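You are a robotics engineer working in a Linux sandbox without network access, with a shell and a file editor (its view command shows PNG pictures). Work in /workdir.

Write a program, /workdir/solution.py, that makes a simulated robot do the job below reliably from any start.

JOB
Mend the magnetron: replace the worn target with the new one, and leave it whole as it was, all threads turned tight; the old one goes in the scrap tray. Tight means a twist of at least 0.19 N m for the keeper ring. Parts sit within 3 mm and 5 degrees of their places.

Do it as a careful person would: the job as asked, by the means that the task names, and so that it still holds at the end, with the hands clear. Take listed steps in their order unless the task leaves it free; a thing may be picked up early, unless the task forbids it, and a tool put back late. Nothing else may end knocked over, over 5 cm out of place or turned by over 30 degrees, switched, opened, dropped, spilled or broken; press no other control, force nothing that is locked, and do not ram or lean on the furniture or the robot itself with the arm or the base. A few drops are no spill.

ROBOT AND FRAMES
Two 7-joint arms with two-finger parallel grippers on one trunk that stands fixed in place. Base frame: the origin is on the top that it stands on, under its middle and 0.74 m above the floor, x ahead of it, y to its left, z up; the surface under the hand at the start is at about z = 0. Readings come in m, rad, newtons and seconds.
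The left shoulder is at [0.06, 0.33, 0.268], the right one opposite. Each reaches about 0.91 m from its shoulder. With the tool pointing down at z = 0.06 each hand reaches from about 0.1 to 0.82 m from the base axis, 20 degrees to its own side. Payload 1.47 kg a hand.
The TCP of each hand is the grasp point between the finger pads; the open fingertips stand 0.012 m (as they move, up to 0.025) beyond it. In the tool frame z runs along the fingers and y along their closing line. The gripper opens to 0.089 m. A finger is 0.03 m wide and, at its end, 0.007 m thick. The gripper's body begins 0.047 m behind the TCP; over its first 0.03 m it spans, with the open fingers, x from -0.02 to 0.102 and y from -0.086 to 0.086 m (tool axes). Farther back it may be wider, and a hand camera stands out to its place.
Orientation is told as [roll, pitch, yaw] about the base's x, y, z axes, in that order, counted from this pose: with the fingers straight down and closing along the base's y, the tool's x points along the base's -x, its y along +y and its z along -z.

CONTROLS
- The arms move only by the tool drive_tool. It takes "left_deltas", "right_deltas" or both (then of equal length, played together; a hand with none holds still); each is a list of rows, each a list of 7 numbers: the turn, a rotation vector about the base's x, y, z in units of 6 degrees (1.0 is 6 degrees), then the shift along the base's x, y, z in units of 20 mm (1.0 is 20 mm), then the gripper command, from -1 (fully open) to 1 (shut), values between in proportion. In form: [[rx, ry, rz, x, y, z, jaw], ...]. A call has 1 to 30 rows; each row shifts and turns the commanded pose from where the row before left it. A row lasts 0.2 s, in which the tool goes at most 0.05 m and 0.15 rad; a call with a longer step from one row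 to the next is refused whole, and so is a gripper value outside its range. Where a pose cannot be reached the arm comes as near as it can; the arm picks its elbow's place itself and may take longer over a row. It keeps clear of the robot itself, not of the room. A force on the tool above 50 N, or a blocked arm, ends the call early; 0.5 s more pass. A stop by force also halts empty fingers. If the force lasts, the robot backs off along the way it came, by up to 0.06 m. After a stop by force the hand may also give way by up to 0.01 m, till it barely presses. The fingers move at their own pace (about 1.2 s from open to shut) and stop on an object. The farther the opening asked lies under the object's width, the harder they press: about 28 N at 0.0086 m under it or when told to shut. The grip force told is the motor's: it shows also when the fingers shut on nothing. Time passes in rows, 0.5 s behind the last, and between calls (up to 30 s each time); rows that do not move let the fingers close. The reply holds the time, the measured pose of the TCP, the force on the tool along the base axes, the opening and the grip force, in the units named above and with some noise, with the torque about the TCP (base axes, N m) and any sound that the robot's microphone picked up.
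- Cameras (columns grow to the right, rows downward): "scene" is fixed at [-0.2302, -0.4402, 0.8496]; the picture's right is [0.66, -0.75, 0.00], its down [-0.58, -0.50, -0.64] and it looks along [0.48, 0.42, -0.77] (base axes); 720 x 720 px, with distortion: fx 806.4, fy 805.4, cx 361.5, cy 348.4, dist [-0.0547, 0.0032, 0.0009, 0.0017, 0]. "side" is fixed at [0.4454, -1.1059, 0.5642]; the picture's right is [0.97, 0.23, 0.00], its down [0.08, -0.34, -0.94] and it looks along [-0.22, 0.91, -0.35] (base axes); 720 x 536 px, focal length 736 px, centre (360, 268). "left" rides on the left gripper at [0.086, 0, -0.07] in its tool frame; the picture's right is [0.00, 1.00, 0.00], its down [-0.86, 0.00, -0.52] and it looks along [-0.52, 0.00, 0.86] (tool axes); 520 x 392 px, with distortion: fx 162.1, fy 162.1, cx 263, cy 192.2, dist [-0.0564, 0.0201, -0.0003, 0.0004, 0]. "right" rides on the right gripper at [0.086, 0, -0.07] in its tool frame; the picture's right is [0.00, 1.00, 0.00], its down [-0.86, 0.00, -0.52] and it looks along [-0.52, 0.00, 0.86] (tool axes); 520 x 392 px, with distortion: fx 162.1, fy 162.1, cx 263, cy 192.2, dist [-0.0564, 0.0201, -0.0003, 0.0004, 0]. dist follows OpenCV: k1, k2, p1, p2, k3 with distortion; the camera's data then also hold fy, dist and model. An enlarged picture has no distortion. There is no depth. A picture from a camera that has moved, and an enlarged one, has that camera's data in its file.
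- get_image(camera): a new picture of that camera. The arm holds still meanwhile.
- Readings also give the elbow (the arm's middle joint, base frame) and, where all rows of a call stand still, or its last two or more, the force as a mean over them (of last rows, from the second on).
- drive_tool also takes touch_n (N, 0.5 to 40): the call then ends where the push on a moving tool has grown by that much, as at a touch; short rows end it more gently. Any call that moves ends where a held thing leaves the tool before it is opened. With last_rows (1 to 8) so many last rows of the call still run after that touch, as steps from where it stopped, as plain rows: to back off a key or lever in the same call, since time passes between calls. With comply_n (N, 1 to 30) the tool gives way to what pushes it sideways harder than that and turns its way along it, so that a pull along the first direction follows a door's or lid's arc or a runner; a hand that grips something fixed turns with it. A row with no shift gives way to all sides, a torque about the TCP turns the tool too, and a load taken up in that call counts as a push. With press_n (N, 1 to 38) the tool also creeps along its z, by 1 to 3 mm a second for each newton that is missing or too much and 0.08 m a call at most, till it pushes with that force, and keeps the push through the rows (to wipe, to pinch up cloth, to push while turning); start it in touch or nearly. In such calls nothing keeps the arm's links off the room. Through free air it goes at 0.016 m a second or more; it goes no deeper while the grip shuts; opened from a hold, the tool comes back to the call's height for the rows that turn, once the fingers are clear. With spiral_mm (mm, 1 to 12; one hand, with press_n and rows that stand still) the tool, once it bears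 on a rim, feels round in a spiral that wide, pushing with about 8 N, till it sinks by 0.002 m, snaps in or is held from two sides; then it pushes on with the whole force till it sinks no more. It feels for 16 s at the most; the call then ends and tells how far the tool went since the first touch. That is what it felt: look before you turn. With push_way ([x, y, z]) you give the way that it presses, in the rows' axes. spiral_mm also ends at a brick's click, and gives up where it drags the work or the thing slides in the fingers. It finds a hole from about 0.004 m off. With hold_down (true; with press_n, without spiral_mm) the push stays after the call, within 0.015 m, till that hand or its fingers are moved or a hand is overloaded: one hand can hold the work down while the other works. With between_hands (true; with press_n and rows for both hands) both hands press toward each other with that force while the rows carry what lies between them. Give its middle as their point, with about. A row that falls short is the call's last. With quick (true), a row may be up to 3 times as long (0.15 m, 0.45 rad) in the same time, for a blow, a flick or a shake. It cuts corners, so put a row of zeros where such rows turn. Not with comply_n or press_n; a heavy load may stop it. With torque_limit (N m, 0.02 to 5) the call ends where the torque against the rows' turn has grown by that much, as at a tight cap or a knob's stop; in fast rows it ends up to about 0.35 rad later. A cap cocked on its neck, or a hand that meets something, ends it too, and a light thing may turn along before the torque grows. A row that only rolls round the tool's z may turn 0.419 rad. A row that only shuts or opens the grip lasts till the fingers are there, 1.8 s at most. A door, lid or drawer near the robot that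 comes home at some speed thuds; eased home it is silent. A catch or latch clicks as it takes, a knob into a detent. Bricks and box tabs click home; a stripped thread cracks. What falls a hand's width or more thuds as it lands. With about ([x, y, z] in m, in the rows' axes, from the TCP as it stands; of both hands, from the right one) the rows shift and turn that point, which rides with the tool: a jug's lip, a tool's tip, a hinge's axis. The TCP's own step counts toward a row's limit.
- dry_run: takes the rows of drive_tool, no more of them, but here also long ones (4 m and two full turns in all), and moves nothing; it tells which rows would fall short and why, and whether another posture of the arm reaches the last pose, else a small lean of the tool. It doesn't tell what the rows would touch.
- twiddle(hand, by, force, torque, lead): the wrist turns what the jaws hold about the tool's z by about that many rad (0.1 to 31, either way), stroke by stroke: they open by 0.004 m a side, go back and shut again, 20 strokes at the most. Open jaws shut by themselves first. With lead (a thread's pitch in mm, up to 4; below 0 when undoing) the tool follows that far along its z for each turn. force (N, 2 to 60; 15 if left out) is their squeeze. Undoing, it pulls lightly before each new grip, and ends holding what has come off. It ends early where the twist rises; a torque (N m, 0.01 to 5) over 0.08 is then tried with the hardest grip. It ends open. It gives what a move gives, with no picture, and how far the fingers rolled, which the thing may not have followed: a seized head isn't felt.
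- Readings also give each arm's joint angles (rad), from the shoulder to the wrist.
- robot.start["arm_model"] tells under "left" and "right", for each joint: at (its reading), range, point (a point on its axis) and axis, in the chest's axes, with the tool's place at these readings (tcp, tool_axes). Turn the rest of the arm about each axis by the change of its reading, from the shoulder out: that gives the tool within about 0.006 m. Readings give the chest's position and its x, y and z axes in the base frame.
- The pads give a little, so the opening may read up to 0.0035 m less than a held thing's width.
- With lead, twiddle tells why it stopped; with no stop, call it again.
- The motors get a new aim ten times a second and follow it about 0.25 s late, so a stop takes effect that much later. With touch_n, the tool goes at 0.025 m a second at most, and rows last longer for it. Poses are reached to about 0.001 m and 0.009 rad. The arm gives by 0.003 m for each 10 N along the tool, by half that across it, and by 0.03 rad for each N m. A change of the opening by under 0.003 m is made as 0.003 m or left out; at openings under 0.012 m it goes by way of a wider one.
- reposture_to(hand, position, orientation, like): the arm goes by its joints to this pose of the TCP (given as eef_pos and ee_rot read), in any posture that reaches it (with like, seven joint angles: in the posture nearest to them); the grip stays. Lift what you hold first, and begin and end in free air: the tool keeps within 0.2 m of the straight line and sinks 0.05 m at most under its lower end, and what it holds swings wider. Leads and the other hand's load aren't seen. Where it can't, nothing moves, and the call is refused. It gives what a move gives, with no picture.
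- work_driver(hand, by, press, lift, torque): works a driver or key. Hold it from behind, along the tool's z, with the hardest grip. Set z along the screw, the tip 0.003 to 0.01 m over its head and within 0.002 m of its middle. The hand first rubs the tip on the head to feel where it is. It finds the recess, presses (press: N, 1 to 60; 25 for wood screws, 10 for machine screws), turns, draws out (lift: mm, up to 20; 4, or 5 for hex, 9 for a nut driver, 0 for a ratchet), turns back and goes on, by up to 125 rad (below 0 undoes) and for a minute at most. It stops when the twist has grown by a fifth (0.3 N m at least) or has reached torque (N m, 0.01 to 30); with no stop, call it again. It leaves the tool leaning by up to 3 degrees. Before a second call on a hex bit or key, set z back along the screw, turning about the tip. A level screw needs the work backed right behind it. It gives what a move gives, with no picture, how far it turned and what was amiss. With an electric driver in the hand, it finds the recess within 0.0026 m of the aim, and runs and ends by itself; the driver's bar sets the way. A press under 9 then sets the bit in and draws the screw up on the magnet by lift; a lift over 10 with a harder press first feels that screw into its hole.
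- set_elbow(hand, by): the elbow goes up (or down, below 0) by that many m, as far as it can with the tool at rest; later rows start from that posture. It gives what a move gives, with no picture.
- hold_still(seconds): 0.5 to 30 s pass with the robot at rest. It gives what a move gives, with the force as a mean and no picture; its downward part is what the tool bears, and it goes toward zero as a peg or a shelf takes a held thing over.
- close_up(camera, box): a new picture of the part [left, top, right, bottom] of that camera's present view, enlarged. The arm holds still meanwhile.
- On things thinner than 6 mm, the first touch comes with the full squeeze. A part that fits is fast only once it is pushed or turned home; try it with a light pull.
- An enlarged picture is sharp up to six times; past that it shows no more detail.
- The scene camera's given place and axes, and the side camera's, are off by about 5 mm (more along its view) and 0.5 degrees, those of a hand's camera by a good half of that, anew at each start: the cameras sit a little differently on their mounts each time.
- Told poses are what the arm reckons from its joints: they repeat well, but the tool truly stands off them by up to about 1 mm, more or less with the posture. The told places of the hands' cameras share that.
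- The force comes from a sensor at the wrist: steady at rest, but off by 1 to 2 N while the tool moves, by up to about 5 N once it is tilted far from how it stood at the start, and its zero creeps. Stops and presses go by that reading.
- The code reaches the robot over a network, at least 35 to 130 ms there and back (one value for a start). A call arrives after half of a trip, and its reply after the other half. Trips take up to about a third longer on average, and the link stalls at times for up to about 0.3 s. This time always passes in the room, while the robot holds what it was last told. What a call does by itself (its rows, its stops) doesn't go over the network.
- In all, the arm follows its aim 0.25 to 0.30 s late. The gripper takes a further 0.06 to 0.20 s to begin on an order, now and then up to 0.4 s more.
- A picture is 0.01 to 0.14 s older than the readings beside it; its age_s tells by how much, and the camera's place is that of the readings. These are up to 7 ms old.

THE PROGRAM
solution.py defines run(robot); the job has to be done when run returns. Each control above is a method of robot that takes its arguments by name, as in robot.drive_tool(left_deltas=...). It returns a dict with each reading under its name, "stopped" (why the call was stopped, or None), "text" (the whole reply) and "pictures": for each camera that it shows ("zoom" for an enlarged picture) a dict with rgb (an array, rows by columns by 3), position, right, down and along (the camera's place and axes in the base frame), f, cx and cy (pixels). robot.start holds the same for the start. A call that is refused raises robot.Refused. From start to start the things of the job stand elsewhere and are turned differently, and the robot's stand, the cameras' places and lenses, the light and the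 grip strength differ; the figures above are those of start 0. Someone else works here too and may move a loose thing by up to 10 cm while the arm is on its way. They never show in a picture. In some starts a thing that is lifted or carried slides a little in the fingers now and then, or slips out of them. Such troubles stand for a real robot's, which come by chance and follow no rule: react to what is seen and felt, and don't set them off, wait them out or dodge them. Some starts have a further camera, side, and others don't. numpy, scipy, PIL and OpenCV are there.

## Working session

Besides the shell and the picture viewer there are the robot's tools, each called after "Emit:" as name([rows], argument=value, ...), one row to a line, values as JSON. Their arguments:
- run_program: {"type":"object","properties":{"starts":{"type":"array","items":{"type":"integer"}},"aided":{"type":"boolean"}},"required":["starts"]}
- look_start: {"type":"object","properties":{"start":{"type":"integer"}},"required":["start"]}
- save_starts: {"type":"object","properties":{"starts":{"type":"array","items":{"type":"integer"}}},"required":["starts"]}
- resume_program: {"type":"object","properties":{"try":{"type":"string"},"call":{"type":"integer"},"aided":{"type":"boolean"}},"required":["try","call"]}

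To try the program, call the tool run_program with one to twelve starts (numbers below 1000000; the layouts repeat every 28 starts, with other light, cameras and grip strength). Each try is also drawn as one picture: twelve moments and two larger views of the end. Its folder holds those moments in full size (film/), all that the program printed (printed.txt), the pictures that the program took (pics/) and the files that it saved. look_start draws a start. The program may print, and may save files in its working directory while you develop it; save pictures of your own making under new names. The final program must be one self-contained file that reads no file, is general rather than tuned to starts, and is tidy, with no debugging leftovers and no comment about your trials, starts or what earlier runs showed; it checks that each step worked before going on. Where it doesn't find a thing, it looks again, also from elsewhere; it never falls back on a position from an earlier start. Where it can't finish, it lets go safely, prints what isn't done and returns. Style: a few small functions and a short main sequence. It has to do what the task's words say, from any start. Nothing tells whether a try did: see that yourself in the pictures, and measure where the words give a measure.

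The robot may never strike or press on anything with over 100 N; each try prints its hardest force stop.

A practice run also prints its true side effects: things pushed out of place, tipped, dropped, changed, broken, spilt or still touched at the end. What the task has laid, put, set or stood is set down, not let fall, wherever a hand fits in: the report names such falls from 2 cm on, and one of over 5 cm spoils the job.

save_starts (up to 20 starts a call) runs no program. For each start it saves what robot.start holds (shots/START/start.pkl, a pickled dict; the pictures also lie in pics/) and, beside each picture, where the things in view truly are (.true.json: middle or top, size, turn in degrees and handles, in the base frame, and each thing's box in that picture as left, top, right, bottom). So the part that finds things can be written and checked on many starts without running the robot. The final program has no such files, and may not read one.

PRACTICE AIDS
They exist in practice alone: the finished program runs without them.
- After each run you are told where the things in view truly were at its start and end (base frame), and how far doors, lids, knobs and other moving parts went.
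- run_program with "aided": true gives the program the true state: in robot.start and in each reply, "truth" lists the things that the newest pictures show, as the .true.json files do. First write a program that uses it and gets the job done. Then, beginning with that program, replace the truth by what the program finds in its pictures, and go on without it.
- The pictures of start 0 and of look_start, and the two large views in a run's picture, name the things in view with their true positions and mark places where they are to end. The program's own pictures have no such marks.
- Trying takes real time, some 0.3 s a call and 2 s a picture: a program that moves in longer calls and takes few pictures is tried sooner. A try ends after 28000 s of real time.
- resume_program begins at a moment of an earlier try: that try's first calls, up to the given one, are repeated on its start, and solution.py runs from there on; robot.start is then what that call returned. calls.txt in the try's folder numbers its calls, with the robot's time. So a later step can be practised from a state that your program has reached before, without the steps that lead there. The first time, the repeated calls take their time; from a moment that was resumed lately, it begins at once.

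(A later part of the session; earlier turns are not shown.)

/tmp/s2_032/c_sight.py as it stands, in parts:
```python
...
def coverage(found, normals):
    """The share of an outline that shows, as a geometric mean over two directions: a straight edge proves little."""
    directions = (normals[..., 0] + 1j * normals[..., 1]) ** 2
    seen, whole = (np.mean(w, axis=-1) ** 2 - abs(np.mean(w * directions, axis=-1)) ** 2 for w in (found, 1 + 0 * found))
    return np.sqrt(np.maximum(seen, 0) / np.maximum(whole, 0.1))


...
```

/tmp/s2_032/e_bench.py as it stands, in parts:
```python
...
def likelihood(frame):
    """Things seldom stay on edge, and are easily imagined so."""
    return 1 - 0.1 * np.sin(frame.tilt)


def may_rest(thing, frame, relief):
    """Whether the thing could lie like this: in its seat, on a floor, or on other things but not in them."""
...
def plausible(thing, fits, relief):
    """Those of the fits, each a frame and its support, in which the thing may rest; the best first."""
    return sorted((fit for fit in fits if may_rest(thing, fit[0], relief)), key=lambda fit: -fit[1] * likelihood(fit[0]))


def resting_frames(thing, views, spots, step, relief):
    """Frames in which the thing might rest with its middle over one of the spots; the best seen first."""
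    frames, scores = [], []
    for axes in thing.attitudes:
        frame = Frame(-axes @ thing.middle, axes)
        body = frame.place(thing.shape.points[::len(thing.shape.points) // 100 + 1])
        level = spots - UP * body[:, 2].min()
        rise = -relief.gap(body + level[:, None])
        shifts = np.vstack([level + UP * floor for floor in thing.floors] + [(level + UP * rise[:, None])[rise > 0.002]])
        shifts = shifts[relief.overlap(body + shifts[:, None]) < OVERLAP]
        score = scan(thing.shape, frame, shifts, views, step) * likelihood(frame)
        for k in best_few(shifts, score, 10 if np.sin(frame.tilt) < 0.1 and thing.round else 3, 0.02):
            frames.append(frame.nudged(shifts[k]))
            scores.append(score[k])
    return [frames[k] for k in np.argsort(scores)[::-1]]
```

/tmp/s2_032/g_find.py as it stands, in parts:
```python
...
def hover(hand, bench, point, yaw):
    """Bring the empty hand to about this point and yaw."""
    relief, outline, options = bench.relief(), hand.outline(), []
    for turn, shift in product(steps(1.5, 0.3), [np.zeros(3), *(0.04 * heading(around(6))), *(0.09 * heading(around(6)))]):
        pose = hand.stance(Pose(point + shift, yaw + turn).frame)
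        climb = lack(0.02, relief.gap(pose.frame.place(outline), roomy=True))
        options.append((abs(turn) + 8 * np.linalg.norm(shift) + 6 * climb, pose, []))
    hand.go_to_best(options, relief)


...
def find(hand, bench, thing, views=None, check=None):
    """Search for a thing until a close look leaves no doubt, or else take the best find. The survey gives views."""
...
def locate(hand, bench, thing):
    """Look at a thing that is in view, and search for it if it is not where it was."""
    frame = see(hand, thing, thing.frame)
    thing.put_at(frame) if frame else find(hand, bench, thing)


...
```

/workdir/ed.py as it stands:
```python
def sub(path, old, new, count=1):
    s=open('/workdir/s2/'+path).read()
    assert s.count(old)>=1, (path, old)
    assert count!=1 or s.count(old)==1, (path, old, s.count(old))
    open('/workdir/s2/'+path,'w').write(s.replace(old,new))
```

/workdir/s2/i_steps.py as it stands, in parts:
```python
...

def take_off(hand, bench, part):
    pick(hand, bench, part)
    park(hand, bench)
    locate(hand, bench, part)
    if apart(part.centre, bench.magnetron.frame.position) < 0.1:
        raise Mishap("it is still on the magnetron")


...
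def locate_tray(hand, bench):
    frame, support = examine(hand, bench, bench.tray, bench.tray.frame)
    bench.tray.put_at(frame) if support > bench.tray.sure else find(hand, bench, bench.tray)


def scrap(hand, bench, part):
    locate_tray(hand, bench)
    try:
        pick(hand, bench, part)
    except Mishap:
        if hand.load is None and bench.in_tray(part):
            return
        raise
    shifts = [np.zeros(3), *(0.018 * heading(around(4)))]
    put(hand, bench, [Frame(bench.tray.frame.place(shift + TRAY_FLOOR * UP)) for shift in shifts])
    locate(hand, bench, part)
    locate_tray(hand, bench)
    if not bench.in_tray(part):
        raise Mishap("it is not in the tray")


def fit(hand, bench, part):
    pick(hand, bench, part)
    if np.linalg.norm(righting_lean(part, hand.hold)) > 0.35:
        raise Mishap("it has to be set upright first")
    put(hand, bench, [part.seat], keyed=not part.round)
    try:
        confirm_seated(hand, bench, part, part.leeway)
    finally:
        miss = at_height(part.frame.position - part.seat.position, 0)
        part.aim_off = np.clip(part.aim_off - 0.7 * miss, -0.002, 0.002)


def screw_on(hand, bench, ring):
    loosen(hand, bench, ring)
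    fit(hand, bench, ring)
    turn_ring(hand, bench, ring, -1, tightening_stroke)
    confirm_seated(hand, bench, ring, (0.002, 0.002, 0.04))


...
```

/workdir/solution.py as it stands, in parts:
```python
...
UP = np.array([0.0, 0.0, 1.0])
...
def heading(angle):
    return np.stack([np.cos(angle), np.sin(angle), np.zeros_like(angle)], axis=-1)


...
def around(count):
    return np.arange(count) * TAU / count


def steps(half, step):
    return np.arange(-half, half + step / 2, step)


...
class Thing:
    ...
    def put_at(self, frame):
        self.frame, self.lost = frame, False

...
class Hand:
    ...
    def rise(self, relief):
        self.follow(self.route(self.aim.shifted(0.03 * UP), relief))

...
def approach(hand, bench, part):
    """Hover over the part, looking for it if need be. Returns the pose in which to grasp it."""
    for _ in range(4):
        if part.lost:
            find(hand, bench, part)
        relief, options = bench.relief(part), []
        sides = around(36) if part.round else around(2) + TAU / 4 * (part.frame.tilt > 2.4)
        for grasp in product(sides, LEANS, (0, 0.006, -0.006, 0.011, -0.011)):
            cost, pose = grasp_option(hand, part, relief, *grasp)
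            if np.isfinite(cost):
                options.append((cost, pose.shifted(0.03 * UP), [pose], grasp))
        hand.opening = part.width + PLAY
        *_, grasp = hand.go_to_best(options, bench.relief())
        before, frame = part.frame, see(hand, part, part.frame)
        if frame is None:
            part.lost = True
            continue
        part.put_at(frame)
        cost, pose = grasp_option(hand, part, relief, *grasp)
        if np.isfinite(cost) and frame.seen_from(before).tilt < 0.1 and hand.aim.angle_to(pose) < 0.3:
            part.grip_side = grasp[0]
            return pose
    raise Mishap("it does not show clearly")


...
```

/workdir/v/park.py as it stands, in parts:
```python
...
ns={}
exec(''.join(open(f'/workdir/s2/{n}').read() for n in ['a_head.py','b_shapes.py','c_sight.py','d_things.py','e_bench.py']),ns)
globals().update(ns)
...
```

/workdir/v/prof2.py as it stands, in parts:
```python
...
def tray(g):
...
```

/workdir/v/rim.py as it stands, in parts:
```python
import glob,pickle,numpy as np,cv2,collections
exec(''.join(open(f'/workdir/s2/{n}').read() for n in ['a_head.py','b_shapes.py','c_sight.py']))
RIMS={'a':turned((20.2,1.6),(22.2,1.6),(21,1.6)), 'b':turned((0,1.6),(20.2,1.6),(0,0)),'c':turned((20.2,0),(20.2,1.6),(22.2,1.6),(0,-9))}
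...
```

```bash
cd /workdir && cp -r s2 /tmp/s2_033 && python - <<'E'
from ed import sub
sub('c_sight.py', """    seen, whole = (np.mean(w, axis=-1) ** 2 - abs(np.mean(w * directions, axis=-1)) ** 2 for w in (found, 1 + 0 * found))
""", """    seen, whole = (np.mean(weights, axis=-1) ** 2 - abs(np.mean(weights * directions, axis=-1)) ** 2
                   for weights in (found, np.ones(found.shape)))
""")
sub('e_bench.py', """    return sorted((fit for fit in fits if may_rest(thing, fit[0], relief)), key=lambda fit: -fit[1] * likelihood(fit[0]))
""", """    fits = [(frame, support) for frame, support in fits if may_rest(thing, frame, relief)]
    return sorted(fits, key=lambda fit: -fit[1] * likelihood(fit[0]))
""")
sub('e_bench.py', """        shifts = np.vstack([level + UP * floor for floor in thing.floors] + [(level + UP * rise[:, None])[rise > 0.002]])
""", """        on_things = (level + UP * rise[:, None])[rise > 0.002]
        shifts = np.vstack([*(level + UP * floor for floor in thing.floors), on_things])
""")
sub('g_find.py', """    for turn, shift in product(steps(1.5, 0.3), [np.zeros(3), *(0.04 * heading(around(6))), *(0.09 * heading(around(6)))]):
""", """    shifts = [np.zeros(3), *(0.04 * heading(around(6))), *(0.09 * heading(around(6)))]
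    for turn, shift in product(steps(1.5, 0.3), shifts):
""")
sub('g_find.py', """    thing.put_at(frame) if frame else find(hand, bench, thing)
""", """    if frame is None:
        find(hand, bench, thing)
    else:
        thing.put_at(frame)
""")
sub('i_steps.py', """    bench.tray.put_at(frame) if support > bench.tray.sure else find(hand, bench, bench.tray)
""", """    if support > bench.tray.sure:
        bench.tray.put_at(frame)
    else:
        find(hand, bench, bench.tray)
""")
sub('i_steps.py', """def take_off(hand, bench, part):
""", """def take_off(hand, bench, part):
    \"\"\"Lift the part off the magnetron and set it down nearby.\"\"\"
""")
sub('i_steps.py', """def scrap(hand, bench, part):
""", """def scrap(hand, bench, part):
    \"\"\"Lay the part in the scrap tray, unless it already lies there.\"\"\"
""")
sub('i_steps.py', """def fit(hand, bench, part):
""", """def fit(hand, bench, part):
    \"\"\"Set the part into its seat, and note by how much it missed it.\"\"\"
""")
sub('i_steps.py', """def screw_on(hand, bench, ring):
""", """def screw_on(hand, bench, ring):
    \"\"\"Set the ring on its thread and turn it tight; after a bad start it is taken off first.\"\"\"
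""")
E
sh build2.sh && python - <<'E'
import ast,re
src=open('/workdir/solution.py').read(); t=ast.parse(src)
names=set()
for n in ast.walk(t):
    if isinstance(n,(ast.FunctionDef,ast.ClassDef)): names.add(n.name)
    if isinstance(n,ast.Name) and isinstance(n.ctx,ast.Store): names.add(n.id)
    if isinstance(n,ast.Attribute) and isinstance(n.ctx,ast.Store): names.add(n.attr)
    if isinstance(n,ast.alias): names.add(n.asname or n.name)
    if isinstance(n,ast.arg): names.add(n.arg)
for k in sorted(names):
    if len(re.findall(r'\b'+k+r'\b',src))<2: print('once:',k)
print(sorted(((n.end_lineno-n.lineno+1,n.name) for n in ast.walk(t) if isinstance(n,ast.FunctionDef)),reverse=True)[:8])
print(max(map(len,src.split('\n'))))
E
grep -nE 'truth|pickle|open\(|start ?[0-9]|trial' solution.py
```

```text
1463 solution.py
once: __add__
once: __matmul__
[(28, 'turn_ring'), (25, 'match_edges'), (24, 'put'), (23, 'approach'), (22, 'grasp_option'), (21, 'shove_options'), (20, 'survey'), (17, 'turned')]
120
379:                         for frame in guesses), key=lambda trial: trial[1].max())
```

Emit:
run_program(starts=[1000,1001,1002,1003,1004,1005,1006,1007,1008,1009,1010,1011])

```text
start 1000: the program ran to its end; ended at 787 s after 507 calls; force stops 0; side effects: none; picture: runs/034_start1000/film.png
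truly, at the start (base frame, m): new target middle [0.112, 0.123, 0.029], turned -69.0 degrees; chimney middle [0.26, 0.23, 0.087], turned -90.0 degrees; ground shield middle [0.26, 0.23, 0.057], turned -90.0 degrees; shutter middle [0.26, 0.205, 0.116], turned -90.0 degrees; head scrap top [0.265, 0.43, 0.004], turned -90.0 degrees; scrap tray middle [0.265, 0.43, 0.013], turned -90.0 degrees; leaflet middle [0.452, 0.245, 0.133], turned -89.0 degrees; glove box middle [0.565, 0.65, 0.035], turned -86.0 degrees
truly, at the end (base frame, m): new target middle [0.26, 0.23, 0.063], turned -71.0 degrees; chimney middle [0.26, 0.23, 0.087], turned -90.0 degrees; ground shield middle [0.26, 0.23, 0.057], turned -90.0 degrees; shutter middle [0.26, 0.205, 0.116], turned -90.0 degrees; worn target middle [0.267, 0.428, 0.007], turned -110.0 degrees; head scrap top [0.265, 0.43, 0.004], turned -90.0 degrees; leaflet middle [0.452, 0.245, 0.133], turned -89.0 degrees; target stand middle [0.112, 0.123, 0.013], turned -69.0 degrees; scrap tray middle [0.265, 0.43, 0.013], turned -90.0 degrees
The magnetron is mended.

start 1001: the program ran to its end; ended at 740 s after 510 calls; force stops 0; side effects: none; picture: runs/034_start1001/film.png
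truly, at the start (base frame, m): new target middle [0.173, -0.243, 0.029], turned -114.0 degrees; chimney middle [0.21, -0.02, 0.087], turned -90.0 degrees; ground shield middle [0.21, -0.02, 0.057], turned -90.0 degrees; shutter middle [0.21, -0.045, 0.116], turned -90.0 degrees; head scrap top [0.215, 0.18, 0.004], turned -90.0 degrees; leaflet middle [0.541, -0.138, 0.133], turned -89.0 degrees; target stand middle [0.173, -0.243, 0.013], turned -114.0 degrees; scrap tray middle [0.215, 0.18, 0.013], turned -90.0 degrees
truly, at the end (base frame, m): new target middle [0.21, -0.02, 0.063], turned -116.0 degrees; chimney middle [0.21, -0.021, 0.087], turned -90.0 degrees; ground shield middle [0.21, -0.02, 0.057], turned -90.0 degrees; shutter middle [0.21, -0.045, 0.116], turned -90.0 degrees; worn target middle [0.216, 0.181, 0.007], turned -90.0 degrees; head scrap top [0.215, 0.18, 0.004], turned -90.0 degrees; target stand middle [0.173, -0.242, 0.013], turned -114.0 degrees; scrap tray middle [0.215, 0.18, 0.013], turned -90.0 degrees; leaflet middle [0.541, -0.138, 0.133], turned -89.0 degrees
The magnetron is mended.

start 1002: the program ran to its end; ended at 810 s after 520 calls; force stops 0; side effects: none; picture: runs/034_start1002/film.png
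truly, at the start (base frame, m): new target middle [0.219, 0.087, 0.029], turned -83.0 degrees; chimney middle [0.26, 0.23, 0.087], turned -90.0 degrees; ground shield middle [0.26, 0.23, 0.057], turned -90.0 degrees; shutter middle [0.26, 0.205, 0.116], turned -90.0 degrees; head scrap top [0.265, 0.43, 0.004], turned -90.0 degrees; leaflet middle [0.512, 0.023, 0.133], turned -70.0 degrees; scrap tray middle [0.265, 0.43, 0.013], turned -90.0 degrees; glove box middle [0.565, 0.65, 0.035], turned -86.0 degrees; target stand middle [0.219, 0.087, 0.013], turned -83.0 degrees
truly, at the end (base frame, m): new target middle [0.26, 0.23, 0.063], turned -85.0 degrees; chimney middle [0.26, 0.229, 0.087], turned -90.0 degrees; ground shield middle [0.26, 0.23, 0.057], turned -89.0 degrees; shutter middle [0.26, 0.205, 0.116], turned -90.0 degrees; worn target middle [0.266, 0.428, 0.007], turned -90.0 degrees; head scrap top [0.265, 0.43, 0.004], turned -90.0 degrees; target stand middle [0.219, 0.087, 0.013], turned -83.0 degrees; scrap tray middle [0.265, 0.43, 0.013], turned -90.0 degrees; leaflet middle [0.512, 0.023, 0.133], turned -70.0 degrees
The magnetron is mended.

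start 1003: the program ran to its end; ended at 745 s after 486 calls; force stops 0; side effects: none; picture: runs/034_start1003/film.png
truly, at the start (base frame, m): new target middle [0.333, -0.213, 0.029], turned -128.0 degrees; chimney middle [0.21, -0.02, 0.087], turned -90.0 degrees; ground shield middle [0.21, -0.02, 0.057], turned -90.0 degrees; shutter middle [0.21, -0.045, 0.116], turned -90.0 degrees; head scrap top [0.215, 0.18, 0.004], turned -90.0 degrees; leaflet middle [0.529, -0.16, 0.133], turned -89.0 degrees; target stand middle [0.333, -0.213, 0.013], turned -128.0 degrees; scrap tray middle [0.215, 0.18, 0.013], turned -90.0 degrees; glove box middle [0.515, 0.4, 0.035], turned -86.0 degrees
truly, at the end (base frame, m): new target middle [0.21, -0.02, 0.063], turned -128.0 degrees; chimney middle [0.21, -0.02, 0.087], turned -90.0 degrees; ground shield middle [0.21, -0.02, 0.057], turned -90.0 degrees; shutter middle [0.21, -0.045, 0.116], turned -90.0 degrees; worn target middle [0.217, 0.18, 0.007], turned -90.0 degrees; head scrap top [0.215, 0.18, 0.004], turned -90.0 degrees; target stand middle [0.333, -0.213, 0.013], turned -128.0 degrees; scrap tray middle [0.215, 0.18, 0.013], turned -90.0 degrees; leaflet middle [0.529, -0.16, 0.133], turned -89.0 degrees
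The magnetron is mended.

start 1004: the program ran to its end; ended at 838 s after 532 calls; force stops 0; side effects: none; picture: runs/034_start1004/film.png
truly, at the start (base frame, m): new target middle [0.204, -0.223, 0.029], turned -74.0 degrees; chimney middle [0.21, -0.02, 0.087], turned -90.0 degrees; ground shield middle [0.21, -0.02, 0.057], turned -90.0 degrees; shutter middle [0.21, -0.045, 0.116], turned -90.0 degrees; head scrap top [0.215, 0.18, 0.004], turned -90.0 degrees; leaflet middle [0.502, -0.203, 0.133], turned -99.0 degrees; target stand middle [0.204, -0.223, 0.013], turned -74.0 degrees; scrap tray middle [0.215, 0.18, 0.013], turned -90.0 degrees; wash bottle middle [0.517, -0.586, 0.115], turned 60.0 degrees; glove box middle [0.515, 0.4, 0.035], turned -86.0 degrees
truly, at the end (base frame, m): new target middle [0.21, -0.02, 0.063], turned -103.0 degrees; chimney middle [0.211, -0.02, 0.087], turned -90.0 degrees; ground shield middle [0.21, -0.02, 0.057], turned -89.0 degrees; shutter middle [0.21, -0.045, 0.116], turned -89.0 degrees; worn target middle [0.216, 0.181, 0.007], turned -90.0 degrees; head scrap top [0.215, 0.18, 0.004], turned -90.0 degrees; target stand middle [0.204, -0.223, 0.013], turned -74.0 degrees; scrap tray middle [0.215, 0.18, 0.013], turned -90.0 degrees; leaflet middle [0.502, -0.203, 0.133], turned -99.0 degrees
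shutter: the fingers did not get round it
The magnetron is mended.

start 1005: the program ran to its end; ended at 823 s after 523 calls; force stops 0; side effects: none; picture: runs/034_start1005/film.png
truly, at the start (base frame, m): new target middle [0.173, -0.001, 0.029], turned -100.0 degrees; chimney middle [0.26, 0.13, 0.087], turned -90.0 degrees; ground shield middle [0.26, 0.13, 0.057], turned -90.0 degrees; shutter middle [0.26, 0.105, 0.116], turned -90.0 degrees; head scrap top [0.265, 0.33, 0.004], turned -90.0 degrees; leaflet middle [0.5, -0.004, 0.133], turned -71.0 degrees; glove box middle [0.565, 0.55, 0.035], turned -86.0 degrees; scrap tray middle [0.265, 0.33, 0.013], turned -90.0 degrees; target stand middle [0.173, -0.001, 0.013], turned -100.0 degrees
truly, at the end (base frame, m): new target middle [0.26, 0.13, 0.063], turned -98.0 degrees; chimney middle [0.26, 0.13, 0.087], turned -89.0 degrees; ground shield middle [0.26, 0.13, 0.057], turned -93.0 degrees; shutter middle [0.259, 0.104, 0.116], turned -89.0 degrees; worn target middle [0.266, 0.33, 0.007], turned -90.0 degrees; head scrap top [0.265, 0.33, 0.004], turned -90.0 degrees; target stand middle [0.173, -0.001, 0.013], turned -100.0 degrees; leaflet middle [0.5, -0.004, 0.133], turned -71.0 degrees; scrap tray middle [0.265, 0.33, 0.013], turned -90.0 degrees
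The magnetron is mended.

start 1006: the program ran to its end; ended at 743 s after 509 calls; force stops 0; side effects: none; picture: runs/034_start1006/film.png
truly, at the start (base frame, m): new target middle [0.093, -0.137, 0.029], turned -69.0 degrees; chimney middle [0.21, 0.03, 0.087], turned -90.0 degrees; ground shield middle [0.21, 0.03, 0.057], turned -90.0 degrees; shutter middle [0.21, 0.005, 0.116], turned -90.0 degrees; head scrap top [0.215, 0.23, 0.004], turned -90.0 degrees; leaflet middle [0.528, 0.028, 0.133], turned -93.0 degrees; scrap tray middle [0.215, 0.23, 0.013], turned -90.0 degrees
truly, at the end (base frame, m): new target middle [0.21, 0.03, 0.063], turned -67.0 degrees; chimney middle [0.211, 0.03, 0.087], turned -91.0 degrees; ground shield middle [0.21, 0.03, 0.057], turned -90.0 degrees; shutter middle [0.21, 0.005, 0.116], turned -91.0 degrees; worn target middle [0.215, 0.23, 0.007], turned -90.0 degrees; head scrap top [0.215, 0.23, 0.004], turned -90.0 degrees; target stand middle [0.093, -0.137, 0.013], turned -69.0 degrees; scrap tray middle [0.215, 0.23, 0.013], turned -90.0 degrees; leaflet middle [0.528, 0.028, 0.133], turned -93.0 degrees
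The magnetron is mended.

start 1007: the program ran to its end; ended at 735 s after 504 calls; force stops 0; side effects: none; picture: runs/034_start1007/film.png
truly, at the start (base frame, m): new target middle [0.096, -0.135, 0.029], turned -59.0 degrees; chimney middle [0.21, -0.07, 0.087], turned -90.0 degrees; ground shield middle [0.21, -0.07, 0.057], turned -90.0 degrees; shutter middle [0.21, -0.095, 0.116], turned -90.0 degrees; head scrap top [0.215, 0.13, 0.004], turned -90.0 degrees; leaflet middle [0.501, -0.057, 0.133], turned -91.0 degrees; scrap tray middle [0.215, 0.13, 0.013], turned -90.0 degrees; target stand middle [0.096, -0.135, 0.013], turned -59.0 degrees
truly, at the end (base frame, m): new target middle [0.21, -0.07, 0.063], turned -59.0 degrees; chimney middle [0.21, -0.071, 0.087], turned -90.0 degrees; ground shield middle [0.21, -0.07, 0.057], turned -89.0 degrees; shutter middle [0.21, -0.095, 0.116], turned -90.0 degrees; worn target middle [0.216, 0.131, 0.007], turned -90.0 degrees; head scrap top [0.215, 0.13, 0.004], turned -90.0 degrees; target stand middle [0.096, -0.135, 0.013], turned -59.0 degrees; leaflet middle [0.501, -0.057, 0.133], turned -91.0 degrees; scrap tray middle [0.215, 0.13, 0.013], turned -90.0 degrees
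The magnetron is mended.

start 1008: the program ran to its end; ended at 819 s after 521 calls; force stops 0; side effects: none; picture: runs/034_start1008/film.png
truly, at the start (base frame, m): new target middle [0.067, -0.162, 0.029], turned -67.0 degrees; chimney middle [0.21, -0.02, 0.087], turned -90.0 degrees; ground shield middle [0.21, -0.02, 0.057], turned -90.0 degrees; shutter middle [0.21, -0.045, 0.116], turned -90.0 degrees; head scrap top [0.215, 0.18, 0.004], turned -90.0 degrees; leaflet middle [0.502, -0.114, 0.133], turned -93.0 degrees; scrap tray middle [0.215, 0.18, 0.013], turned -90.0 degrees; wash bottle middle [0.517, -0.586, 0.115], turned 60.0 degrees; target stand middle [0.067, -0.162, 0.013], turned -67.0 degrees; glove box middle [0.515, 0.4, 0.035], turned -86.0 degrees
truly, at the end (base frame, m): new target middle [0.21, -0.02, 0.063], turned -67.0 degrees; chimney middle [0.21, -0.02, 0.087], turned -129.0 degrees; ground shield middle [0.21, -0.02, 0.057], turned -90.0 degrees; shutter middle [0.21, -0.045, 0.116], turned -89.0 degrees; worn target middle [0.216, 0.18, 0.007], turned -90.0 degrees; head scrap top [0.215, 0.18, 0.004], turned -90.0 degrees; target stand middle [0.067, -0.162, 0.013], turned -67.0 degrees; scrap tray middle [0.215, 0.18, 0.013], turned -90.0 degrees; leaflet middle [0.502, -0.114, 0.133], turned -93.0 degrees
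The magnetron is mended.

start 1009: the program ran to its end; ended at 726 s after 503 calls; force stops 0; side effects: none; picture: runs/034_start1009/film.png
truly, at the start (base frame, m): new target middle [0.139, -0.171, 0.029], turned -102.0 degrees; chimney middle [0.21, -0.02, 0.087], turned -90.0 degrees; ground shield middle [0.21, -0.02, 0.057], turned -90.0 degrees; shutter middle [0.21, -0.045, 0.116], turned -90.0 degrees; head scrap top [0.215, 0.18, 0.004], turned -90.0 degrees; leaflet middle [0.519, -0.125, 0.133], turned -86.0 degrees; scrap tray middle [0.215, 0.18, 0.013], turned -90.0 degrees; target stand middle [0.139, -0.171, 0.013], turned -102.0 degrees; wash bottle middle [0.517, -0.586, 0.115], turned 60.0 degrees
truly, at the end (base frame, m): new target middle [0.21, -0.02, 0.063], turned -80.0 degrees; chimney middle [0.21, -0.02, 0.087], turned -89.0 degrees; ground shield middle [0.21, -0.02, 0.057], turned -89.0 degrees; shutter middle [0.21, -0.045, 0.116], turned -90.0 degrees; worn target middle [0.216, 0.18, 0.007], turned -90.0 degrees; head scrap top [0.215, 0.18, 0.004], turned -90.0 degrees; target stand middle [0.139, -0.171, 0.013], turned -102.0 degrees; scrap tray middle [0.215, 0.18, 0.013], turned -90.0 degrees; leaflet middle [0.519, -0.125, 0.133], turned -86.0 degrees
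The magnetron is mended.

start 1010: the program ran to its end; ended at 796 s after 518 calls; force stops 0; side effects: none; picture: runs/034_start1010/film.png
truly, at the start (base frame, m): new target middle [0.07, -0.175, 0.029], turned -68.0 degrees; chimney middle [0.21, -0.02, 0.087], turned -90.0 degrees; ground shield middle [0.21, -0.02, 0.057], turned -90.0 degrees; shutter middle [0.21, -0.045, 0.116], turned -90.0 degrees; head scrap top [0.215, 0.18, 0.004], turned -90.0 degrees; leaflet middle [0.505, -0.057, 0.133], turned -103.0 degrees; scrap tray middle [0.215, 0.18, 0.013], turned -90.0 degrees; target stand middle [0.07, -0.175, 0.013], turned -68.0 degrees
truly, at the end (base frame, m): new target middle [0.21, -0.02, 0.063], turned -67.0 degrees; chimney middle [0.21, -0.021, 0.087], turned -90.0 degrees; ground shield middle [0.21, -0.02, 0.057], turned -90.0 degrees; shutter middle [0.21, -0.045, 0.116], turned -90.0 degrees; worn target middle [0.216, 0.181, 0.007], turned -90.0 degrees; head scrap top [0.215, 0.18, 0.004], turned -90.0 degrees; target stand middle [0.07, -0.175, 0.013], turned -68.0 degrees; leaflet middle [0.505, -0.057, 0.133], turned -103.0 degrees; scrap tray middle [0.215, 0.18, 0.013], turned -90.0 degrees
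The magnetron is mended.

start 1011: the program ran to its end; ended at 697 s after 476 calls; force stops 0; side effects: none; picture: runs/034_start1011/film.png
truly, at the start (base frame, m): new target middle [0.076, -0.137, 0.029], turned -113.0 degrees; chimney middle [0.21, -0.02, 0.087], turned -90.0 degrees; ground shield middle [0.21, -0.02, 0.057], turned -90.0 degrees; shutter middle [0.21, -0.045, 0.116], turned -90.0 degrees; head scrap top [0.215, 0.18, 0.004], turned -90.0 degrees; leaflet middle [0.493, -0.112, 0.133], turned -101.0 degrees; scrap tray middle [0.215, 0.18, 0.013], turned -90.0 degrees; target stand middle [0.076, -0.137, 0.013], turned -113.0 degrees
truly, at the end (base frame, m): new target middle [0.21, -0.02, 0.063], turned -113.0 degrees; chimney middle [0.21, -0.02, 0.087], turned -90.0 degrees; ground shield middle [0.21, -0.02, 0.057], turned -90.0 degrees; shutter middle [0.21, -0.045, 0.116], turned -90.0 degrees; worn target middle [0.215, 0.18, 0.007], turned -90.0 degrees; head scrap top [0.215, 0.18, 0.004], turned -90.0 degrees; target stand middle [0.076, -0.137, 0.013], turned -113.0 degrees; leaflet middle [0.493, -0.112, 0.133], turned -101.0 degrees; scrap tray middle [0.215, 0.18, 0.013], turned -90.0 degrees
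The magnetron is mended.
```

View /workdir/runs/034_start1004/film.png

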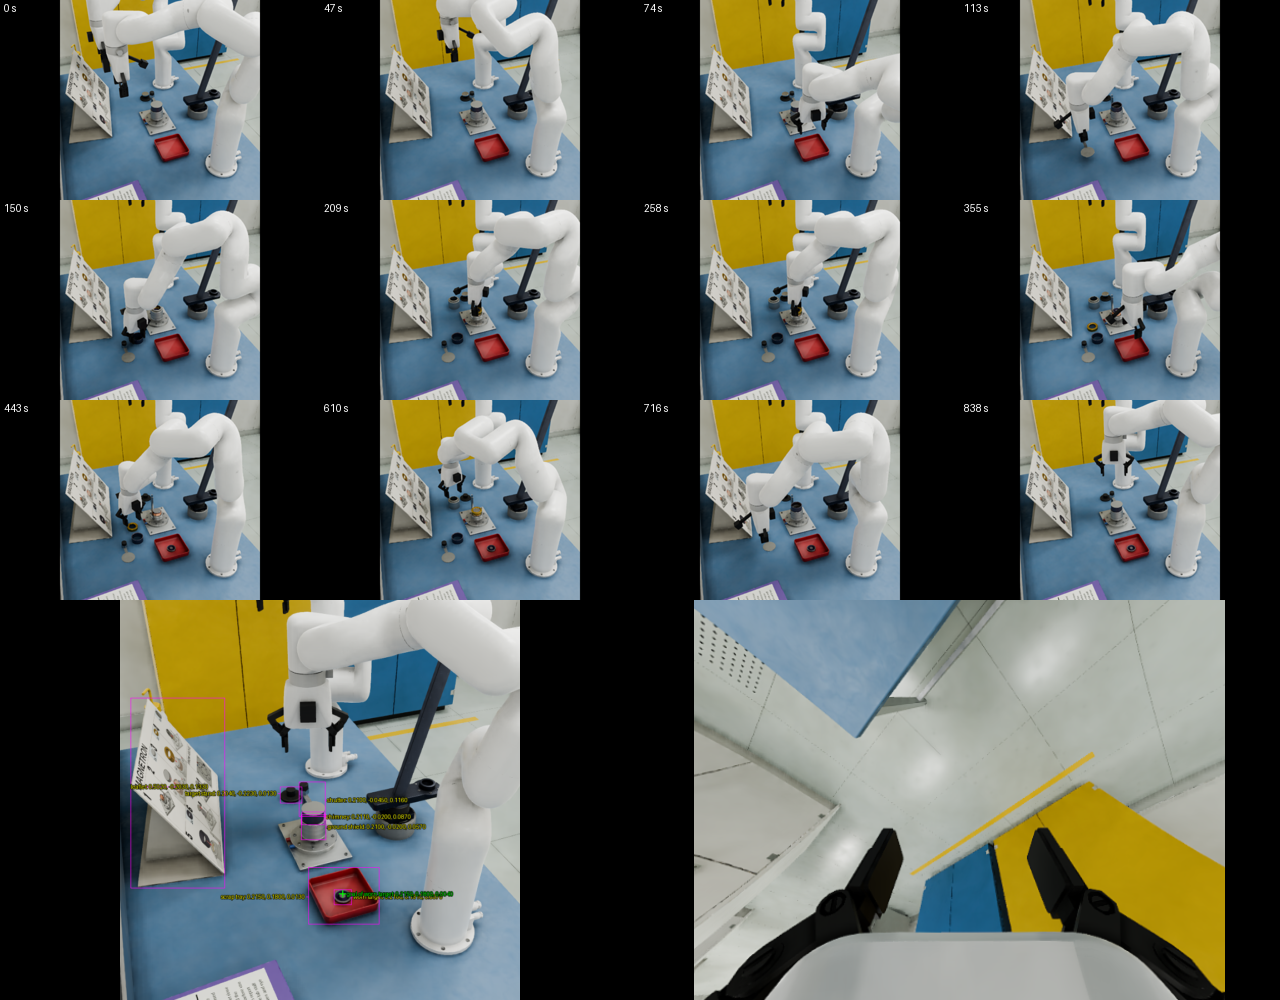

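Emit:
run_program(starts=[1012,1013,1014,1015,1016,1017,1018,1019,1020,1021,1022,1023])

```text
start 1012: the program ran to its end; ended at 719 s after 486 calls; force stops 0; side effects: none; picture: runs/035_start1012/film.png
truly, at the start (base frame, m): new target middle [0.309, -0.196, 0.029], turned -99.0 degrees; chimney middle [0.21, -0.12, 0.087], turned -90.0 degrees; ground shield middle [0.21, -0.12, 0.057], turned -90.0 degrees; shutter middle [0.21, -0.145, 0.116], turned -90.0 degrees; head scrap top [0.215, 0.08, 0.004], turned -90.0 degrees; leaflet middle [0.505, -0.276, 0.133], turned -88.0 degrees; target stand middle [0.309, -0.196, 0.013], turned -99.0 degrees; scrap tray middle [0.215, 0.08, 0.013], turned -90.0 degrees; glove box middle [0.515, 0.3, 0.035], turned -86.0 degrees
truly, at the end (base frame, m): new target middle [0.21, -0.12, 0.063], turned -99.0 degrees; chimney middle [0.21, -0.12, 0.087], turned -90.0 degrees; ground shield middle [0.21, -0.12, 0.057], turned -89.0 degrees; shutter middle [0.21, -0.145, 0.116], turned -90.0 degrees; worn target middle [0.216, 0.081, 0.007], turned -90.0 degrees; head scrap top [0.215, 0.08, 0.004], turned -90.0 degrees; target stand middle [0.309, -0.196, 0.013], turned -99.0 degrees; scrap tray middle [0.215, 0.08, 0.013], turned -90.0 degrees; leaflet middle [0.505, -0.276, 0.133], turned -88.0 degrees
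The magnetron is mended.

start 1013: the program ran to its end; ended at 782 s after 523 calls; force stops 0; side effects: none; picture: runs/035_start1013/film.png
truly, at the start (base frame, m): new target middle [0.322, 0.069, 0.029], turned -124.0 degrees; chimney middle [0.26, 0.23, 0.087], turned -90.0 degrees; ground shield middle [0.26, 0.23, 0.057], turned -90.0 degrees; shutter middle [0.26, 0.205, 0.116], turned -90.0 degrees; head scrap top [0.265, 0.43, 0.004], turned -90.0 degrees; leaflet middle [0.498, 0.254, 0.133], turned -84.0 degrees; target stand middle [0.322, 0.069, 0.013], turned -124.0 degrees; scrap tray middle [0.265, 0.43, 0.013], turned -90.0 degrees
truly, at the end (base frame, m): new target middle [0.26, 0.23, 0.063], turned -121.0 degrees; chimney middle [0.26, 0.23, 0.087], turned -90.0 degrees; ground shield middle [0.26, 0.23, 0.057], turned -91.0 degrees; shutter middle [0.26, 0.205, 0.116], turned -90.0 degrees; worn target middle [0.267, 0.429, 0.007], turned -89.0 degrees; head scrap top [0.265, 0.43, 0.004], turned -90.0 degrees; target stand middle [0.322, 0.069, 0.013], turned -124.0 degrees; leaflet middle [0.498, 0.254, 0.133], turned -84.0 degrees; scrap tray middle [0.265, 0.43, 0.013], turned -90.0 degrees
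new target: it does not sit in its place
The magnetron is mended.

start 1014: the program ran to its end; ended at 784 s after 500 calls; force stops 0; side effects: none; picture: runs/035_start1014/film.png
truly, at the start (base frame, m): new target middle [0.157, 0.172, 0.029], turned -115.0 degrees; chimney middle [0.26, 0.23, 0.087], turned -90.0 degrees; ground shield middle [0.26, 0.23, 0.057], turned -90.0 degrees; shutter middle [0.26, 0.205, 0.116], turned -90.0 degrees; head scrap top [0.265, 0.43, 0.004], turned -90.0 degrees; scrap tray middle [0.265, 0.43, 0.013], turned -90.0 degrees; leaflet middle [0.497, 0.24, 0.133], turned -100.0 degrees; target stand middle [0.157, 0.172, 0.013], turned -115.0 degrees
truly, at the end (base frame, m): new target middle [0.26, 0.23, 0.063], turned -115.0 degrees; chimney middle [0.26, 0.23, 0.087], turned -90.0 degrees; ground shield middle [0.26, 0.23, 0.057], turned -90.0 degrees; shutter middle [0.26, 0.205, 0.116], turned -90.0 degrees; worn target middle [0.267, 0.429, 0.007], turned -90.0 degrees; head scrap top [0.265, 0.43, 0.004], turned -90.0 degrees; target stand middle [0.157, 0.172, 0.013], turned -115.0 degrees; leaflet middle [0.497, 0.24, 0.133], turned -100.0 degrees; scrap tray middle [0.265, 0.43, 0.013], turned -90.0 degrees
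The magnetron is mended.

start 1015: the program ran to its end; ended at 752 s after 503 calls; force stops 0; side effects: none; picture: runs/035_start1015/film.png
truly, at the start (base frame, m): new target middle [0.242, -0.319, 0.029], turned -110.0 degrees; chimney middle [0.21, -0.12, 0.087], turned -90.0 degrees; ground shield middle [0.21, -0.12, 0.057], turned -90.0 degrees; shutter middle [0.21, -0.145, 0.116], turned -90.0 degrees; head scrap top [0.215, 0.08, 0.004], turned -90.0 degrees; leaflet middle [0.458, -0.358, 0.133], turned -70.0 degrees; wash bottle middle [0.517, -0.686, 0.115], turned 60.0 degrees; target stand middle [0.242, -0.319, 0.013], turned -110.0 degrees; scrap tray middle [0.215, 0.08, 0.013], turned -90.0 degrees
truly, at the end (base frame, m): new target middle [0.21, -0.12, 0.063], turned -108.0 degrees; chimney middle [0.211, -0.12, 0.087], turned -90.0 degrees; ground shield middle [0.21, -0.12, 0.057], turned -90.0 degrees; shutter middle [0.21, -0.145, 0.116], turned -90.0 degrees; worn target middle [0.217, 0.082, 0.007], turned -90.0 degrees; head scrap top [0.215, 0.08, 0.004], turned -90.0 degrees; target stand middle [0.242, -0.319, 0.013], turned -110.0 degrees; scrap tray middle [0.215, 0.08, 0.013], turned -90.0 degrees; leaflet middle [0.458, -0.358, 0.133], turned -70.0 degrees
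The magnetron is mended.

start 1016: the program ran to its end; ended at 697 s after 484 calls; force stops 0; side effects: none; picture: runs/035_start1016/film.png
truly, at the start (base frame, m): new target middle [0.194, -0.143, 0.029], turned -52.0 degrees; chimney middle [0.21, -0.02, 0.087], turned -90.0 degrees; ground shield middle [0.21, -0.02, 0.057], turned -90.0 degrees; shutter middle [0.21, -0.045, 0.116], turned -90.0 degrees; head scrap top [0.215, 0.18, 0.004], turned -90.0 degrees; leaflet middle [0.506, 0.014, 0.133], turned -98.0 degrees; target stand middle [0.194, -0.143, 0.013], turned -52.0 degrees; scrap tray middle [0.215, 0.18, 0.013], turned -90.0 degrees
truly, at the end (base frame, m): new target middle [0.21, -0.02, 0.063], turned -53.0 degrees; chimney middle [0.211, -0.02, 0.087], turned -90.0 degrees; ground shield middle [0.21, -0.02, 0.057], turned -89.0 degrees; shutter middle [0.211, -0.046, 0.116], turned -91.0 degrees; worn target middle [0.217, 0.181, 0.007], turned -90.0 degrees; head scrap top [0.215, 0.18, 0.004], turned -90.0 degrees; target stand middle [0.194, -0.143, 0.013], turned -52.0 degrees; scrap tray middle [0.215, 0.18, 0.013], turned -90.0 degrees; leaflet middle [0.506, 0.014, 0.133], turned -98.0 degrees
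The magnetron is mended.

start 1017: the program ran to its end; ended at 771 s after 508 calls; force stops 0; side effects: none; picture: runs/035_start1017/film.png
truly, at the start (base frame, m): new target middle [0.132, -0.033, 0.029], turned -85.0 degrees; chimney middle [0.26, 0.13, 0.087], turned -90.0 degrees; ground shield middle [0.26, 0.13, 0.057], turned -90.0 degrees; shutter middle [0.26, 0.105, 0.116], turned -90.0 degrees; head scrap top [0.265, 0.33, 0.004], turned -90.0 degrees; leaflet middle [0.528, 0.098, 0.133], turned -85.0 degrees; scrap tray middle [0.265, 0.33, 0.013], turned -90.0 degrees; glove box middle [0.565, 0.55, 0.035], turned -86.0 degrees
truly, at the end (base frame, m): new target middle [0.26, 0.13, 0.063], turned -86.0 degrees; chimney middle [0.26, 0.13, 0.087], turned -90.0 degrees; ground shield middle [0.26, 0.13, 0.057], turned -90.0 degrees; shutter middle [0.26, 0.105, 0.116], turned -90.0 degrees; worn target middle [0.266, 0.329, 0.007], turned -90.0 degrees; head scrap top [0.265, 0.33, 0.004], turned -90.0 degrees; target stand middle [0.132, -0.033, 0.013], turned -85.0 degrees; leaflet middle [0.528, 0.098, 0.133], turned -85.0 degrees; scrap tray middle [0.265, 0.33, 0.013], turned -90.0 degrees
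The magnetron is mended.

start 1018: the program ran to its end; ended at 708 s after 499 calls; force stops 0; side effects: none; picture: runs/035_start1018/film.png
truly, at the start (base frame, m): new target middle [0.249, -0.22, 0.029], turned -103.0 degrees; chimney middle [0.21, -0.02, 0.087], turned -90.0 degrees; ground shield middle [0.21, -0.02, 0.057], turned -90.0 degrees; shutter middle [0.21, -0.045, 0.116], turned -90.0 degrees; head scrap top [0.215, 0.18, 0.004], turned -90.0 degrees; leaflet middle [0.53, -0.113, 0.133], turned -91.0 degrees; target stand middle [0.249, -0.22, 0.013], turned -103.0 degrees; glove box middle [0.515, 0.4, 0.035], turned -86.0 degrees; scrap tray middle [0.215, 0.18, 0.013], turned -90.0 degrees; wash bottle middle [0.517, -0.586, 0.115], turned 60.0 degrees
truly, at the end (base frame, m): new target middle [0.21, -0.02, 0.063], turned -102.0 degrees; chimney middle [0.21, -0.021, 0.087], turned -90.0 degrees; ground shield middle [0.21, -0.02, 0.057], turned -90.0 degrees; shutter middle [0.21, -0.045, 0.116], turned -90.0 degrees; worn target middle [0.216, 0.181, 0.007], turned -90.0 degrees; head scrap top [0.215, 0.18, 0.004], turned -90.0 degrees; target stand middle [0.249, -0.22, 0.013], turned -103.0 degrees; scrap tray middle [0.215, 0.18, 0.013], turned -90.0 degrees; leaflet middle [0.53, -0.113, 0.133], turned -91.0 degrees
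The magnetron is mended.

start 1019: the program ran to its end; ended at 737 s after 492 calls; force stops 0; side effects: none; picture: runs/035_start1019/film.png
truly, at the start (base frame, m): new target middle [0.077, -0.121, 0.029], turned -111.0 degrees; chimney middle [0.21, -0.07, 0.087], turned -90.0 degrees; ground shield middle [0.21, -0.07, 0.057], turned -90.0 degrees; shutter middle [0.21, -0.095, 0.116], turned -90.0 degrees; head scrap top [0.215, 0.13, 0.004], turned -90.0 degrees; leaflet middle [0.445, -0.259, 0.133], turned -107.0 degrees; scrap tray middle [0.215, 0.13, 0.013], turned -90.0 degrees; wash bottle middle [0.517, -0.636, 0.115], turned 60.0 degrees; glove box middle [0.515, 0.35, 0.035], turned -86.0 degrees
truly, at the end (base frame, m): new target middle [0.21, -0.07, 0.063], turned -110.0 degrees; chimney middle [0.21, -0.07, 0.087], turned -90.0 degrees; ground shield middle [0.21, -0.07, 0.057], turned -89.0 degrees; shutter middle [0.21, -0.095, 0.116], turned -90.0 degrees; worn target middle [0.216, 0.132, 0.007], turned -90.0 degrees; head scrap top [0.215, 0.13, 0.004], turned -90.0 degrees; target stand middle [0.077, -0.121, 0.013], turned -111.0 degrees; leaflet middle [0.445, -0.259, 0.133], turned -107.0 degrees; scrap tray middle [0.215, 0.13, 0.013], turned -90.0 degrees
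The magnetron is mended.

start 1020: the program ran to its end; ended at 818 s after 523 calls; force stops 0; side effects: none; picture: runs/035_start1020/film.png
truly, at the start (base frame, m): new target middle [0.213, -0.023, 0.029], turned -119.0 degrees; chimney middle [0.26, 0.13, 0.087], turned -90.0 degrees; ground shield middle [0.26, 0.13, 0.057], turned -90.0 degrees; shutter middle [0.26, 0.105, 0.116], turned -90.0 degrees; head scrap top [0.265, 0.33, 0.004], turned -90.0 degrees; leaflet middle [0.533, -0.003, 0.133], turned -95.0 degrees; glove box middle [0.565, 0.55, 0.035], turned -86.0 degrees; scrap tray middle [0.265, 0.33, 0.013], turned -90.0 degrees; target stand middle [0.213, -0.023, 0.013], turned -119.0 degrees
truly, at the end (base frame, m): new target middle [0.26, 0.13, 0.063], turned -117.0 degrees; chimney middle [0.26, 0.13, 0.087], turned -88.0 degrees; ground shield middle [0.26, 0.13, 0.057], turned -90.0 degrees; shutter middle [0.26, 0.105, 0.116], turned -90.0 degrees; worn target middle [0.266, 0.329, 0.007], turned -90.0 degrees; head scrap top [0.265, 0.33, 0.004], turned -90.0 degrees; target stand middle [0.213, -0.023, 0.013], turned -119.0 degrees; leaflet middle [0.533, -0.003, 0.133], turned -95.0 degrees; scrap tray middle [0.265, 0.33, 0.013], turned -90.0 degrees
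The magnetron is mended.

start 1021: the program ran to its end; ended at 861 s after 555 calls; force stops 0; side effects: none; picture: runs/035_start1021/film.png
truly, at the start (base frame, m): new target middle [0.127, 0.042, 0.029], turned -73.0 degrees; chimney middle [0.26, 0.13, 0.087], turned -90.0 degrees; ground shield middle [0.26, 0.13, 0.057], turned -90.0 degrees; shutter middle [0.26, 0.105, 0.116], turned -90.0 degrees; head scrap top [0.265, 0.33, 0.004], turned -90.0 degrees; leaflet middle [0.501, 0.073, 0.133], turned -72.0 degrees; target stand middle [0.127, 0.042, 0.013], turned -73.0 degrees; glove box middle [0.565, 0.55, 0.035], turned -86.0 degrees; scrap tray middle [0.265, 0.33, 0.013], turned -90.0 degrees
truly, at the end (base frame, m): new target middle [0.26, 0.13, 0.063], turned -74.0 degrees; chimney middle [0.26, 0.13, 0.087], turned -89.0 degrees; ground shield middle [0.26, 0.13, 0.057], turned -85.0 degrees; shutter middle [0.26, 0.105, 0.116], turned -90.0 degrees; worn target middle [0.266, 0.329, 0.007], turned 78.0 degrees; head scrap top [0.265, 0.331, 0.004], turned -90.0 degrees; target stand middle [0.127, 0.042, 0.013], turned -73.0 degrees; leaflet middle [0.501, 0.073, 0.133], turned -72.0 degrees; scrap tray middle [0.265, 0.331, 0.013], turned -90.0 degrees
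worn target: it slipped out of the fingers
The magnetron is mended.

start 1022: the program ran to its end; ended at 946 s after 569 calls; force stops 0; side effects: none; picture: runs/035_start1022/film.png
truly, at the start (base frame, m): new target middle [0.182, -0.079, 0.029], turned -112.0 degrees; chimney middle [0.26, 0.13, 0.087], turned -90.0 degrees; ground shield middle [0.26, 0.13, 0.057], turned -90.0 degrees; shutter middle [0.26, 0.105, 0.116], turned -90.0 degrees; head scrap top [0.265, 0.33, 0.004], turned -90.0 degrees; leaflet middle [0.497, -0.04, 0.133], turned -94.0 degrees; glove box middle [0.565, 0.55, 0.035], turned -86.0 degrees; scrap tray middle [0.265, 0.33, 0.013], turned -90.0 degrees; target stand middle [0.182, -0.079, 0.013], turned -112.0 degrees
truly, at the end (base frame, m): new target middle [0.26, 0.13, 0.063], turned -114.0 degrees; chimney middle [0.26, 0.13, 0.087], turned -90.0 degrees; ground shield middle [0.26, 0.13, 0.057], turned -91.0 degrees; shutter middle [0.26, 0.105, 0.116], turned -90.0 degrees; worn target middle [0.267, 0.328, 0.007], turned -90.0 degrees; head scrap top [0.265, 0.33, 0.004], turned -90.0 degrees; target stand middle [0.182, -0.079, 0.013], turned -112.0 degrees; leaflet middle [0.497, -0.04, 0.133], turned -94.0 degrees; scrap tray middle [0.265, 0.33, 0.013], turned -90.0 degrees
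new target: it does not sit in its place
shutter: it slipped out of the fingers
The magnetron is mended.

start 1023: the program ran to its end; ended at 800 s after 514 calls; force stops 0; side effects: none; picture: runs/035_start1023/film.png
truly, at the start (base frame, m): new target middle [0.334, 0.09, 0.029], turned -89.0 degrees; chimney middle [0.26, 0.23, 0.087], turned -90.0 degrees; ground shield middle [0.26, 0.23, 0.057], turned -90.0 degrees; shutter middle [0.26, 0.205, 0.116], turned -90.0 degrees; head scrap top [0.265, 0.43, 0.004], turned -90.0 degrees; leaflet middle [0.505, 0.058, 0.133], turned -87.0 degrees; target stand middle [0.334, 0.09, 0.013], turned -89.0 degrees; scrap tray middle [0.265, 0.43, 0.013], turned -90.0 degrees; glove box middle [0.565, 0.65, 0.035], turned -86.0 degrees
truly, at the end (base frame, m): new target middle [0.26, 0.23, 0.063], turned -91.0 degrees; chimney middle [0.26, 0.23, 0.087], turned -91.0 degrees; ground shield middle [0.26, 0.23, 0.057], turned -92.0 degrees; shutter middle [0.26, 0.204, 0.116], turned -91.0 degrees; worn target middle [0.267, 0.429, 0.007], turned -90.0 degrees; head scrap top [0.265, 0.43, 0.004], turned -90.0 degrees; target stand middle [0.334, 0.09, 0.013], turned -89.0 degrees; leaflet middle [0.505, 0.058, 0.133], turned -87.0 degrees; scrap tray middle [0.265, 0.43, 0.013], turned -90.0 degrees
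The magnetron is mended.
```

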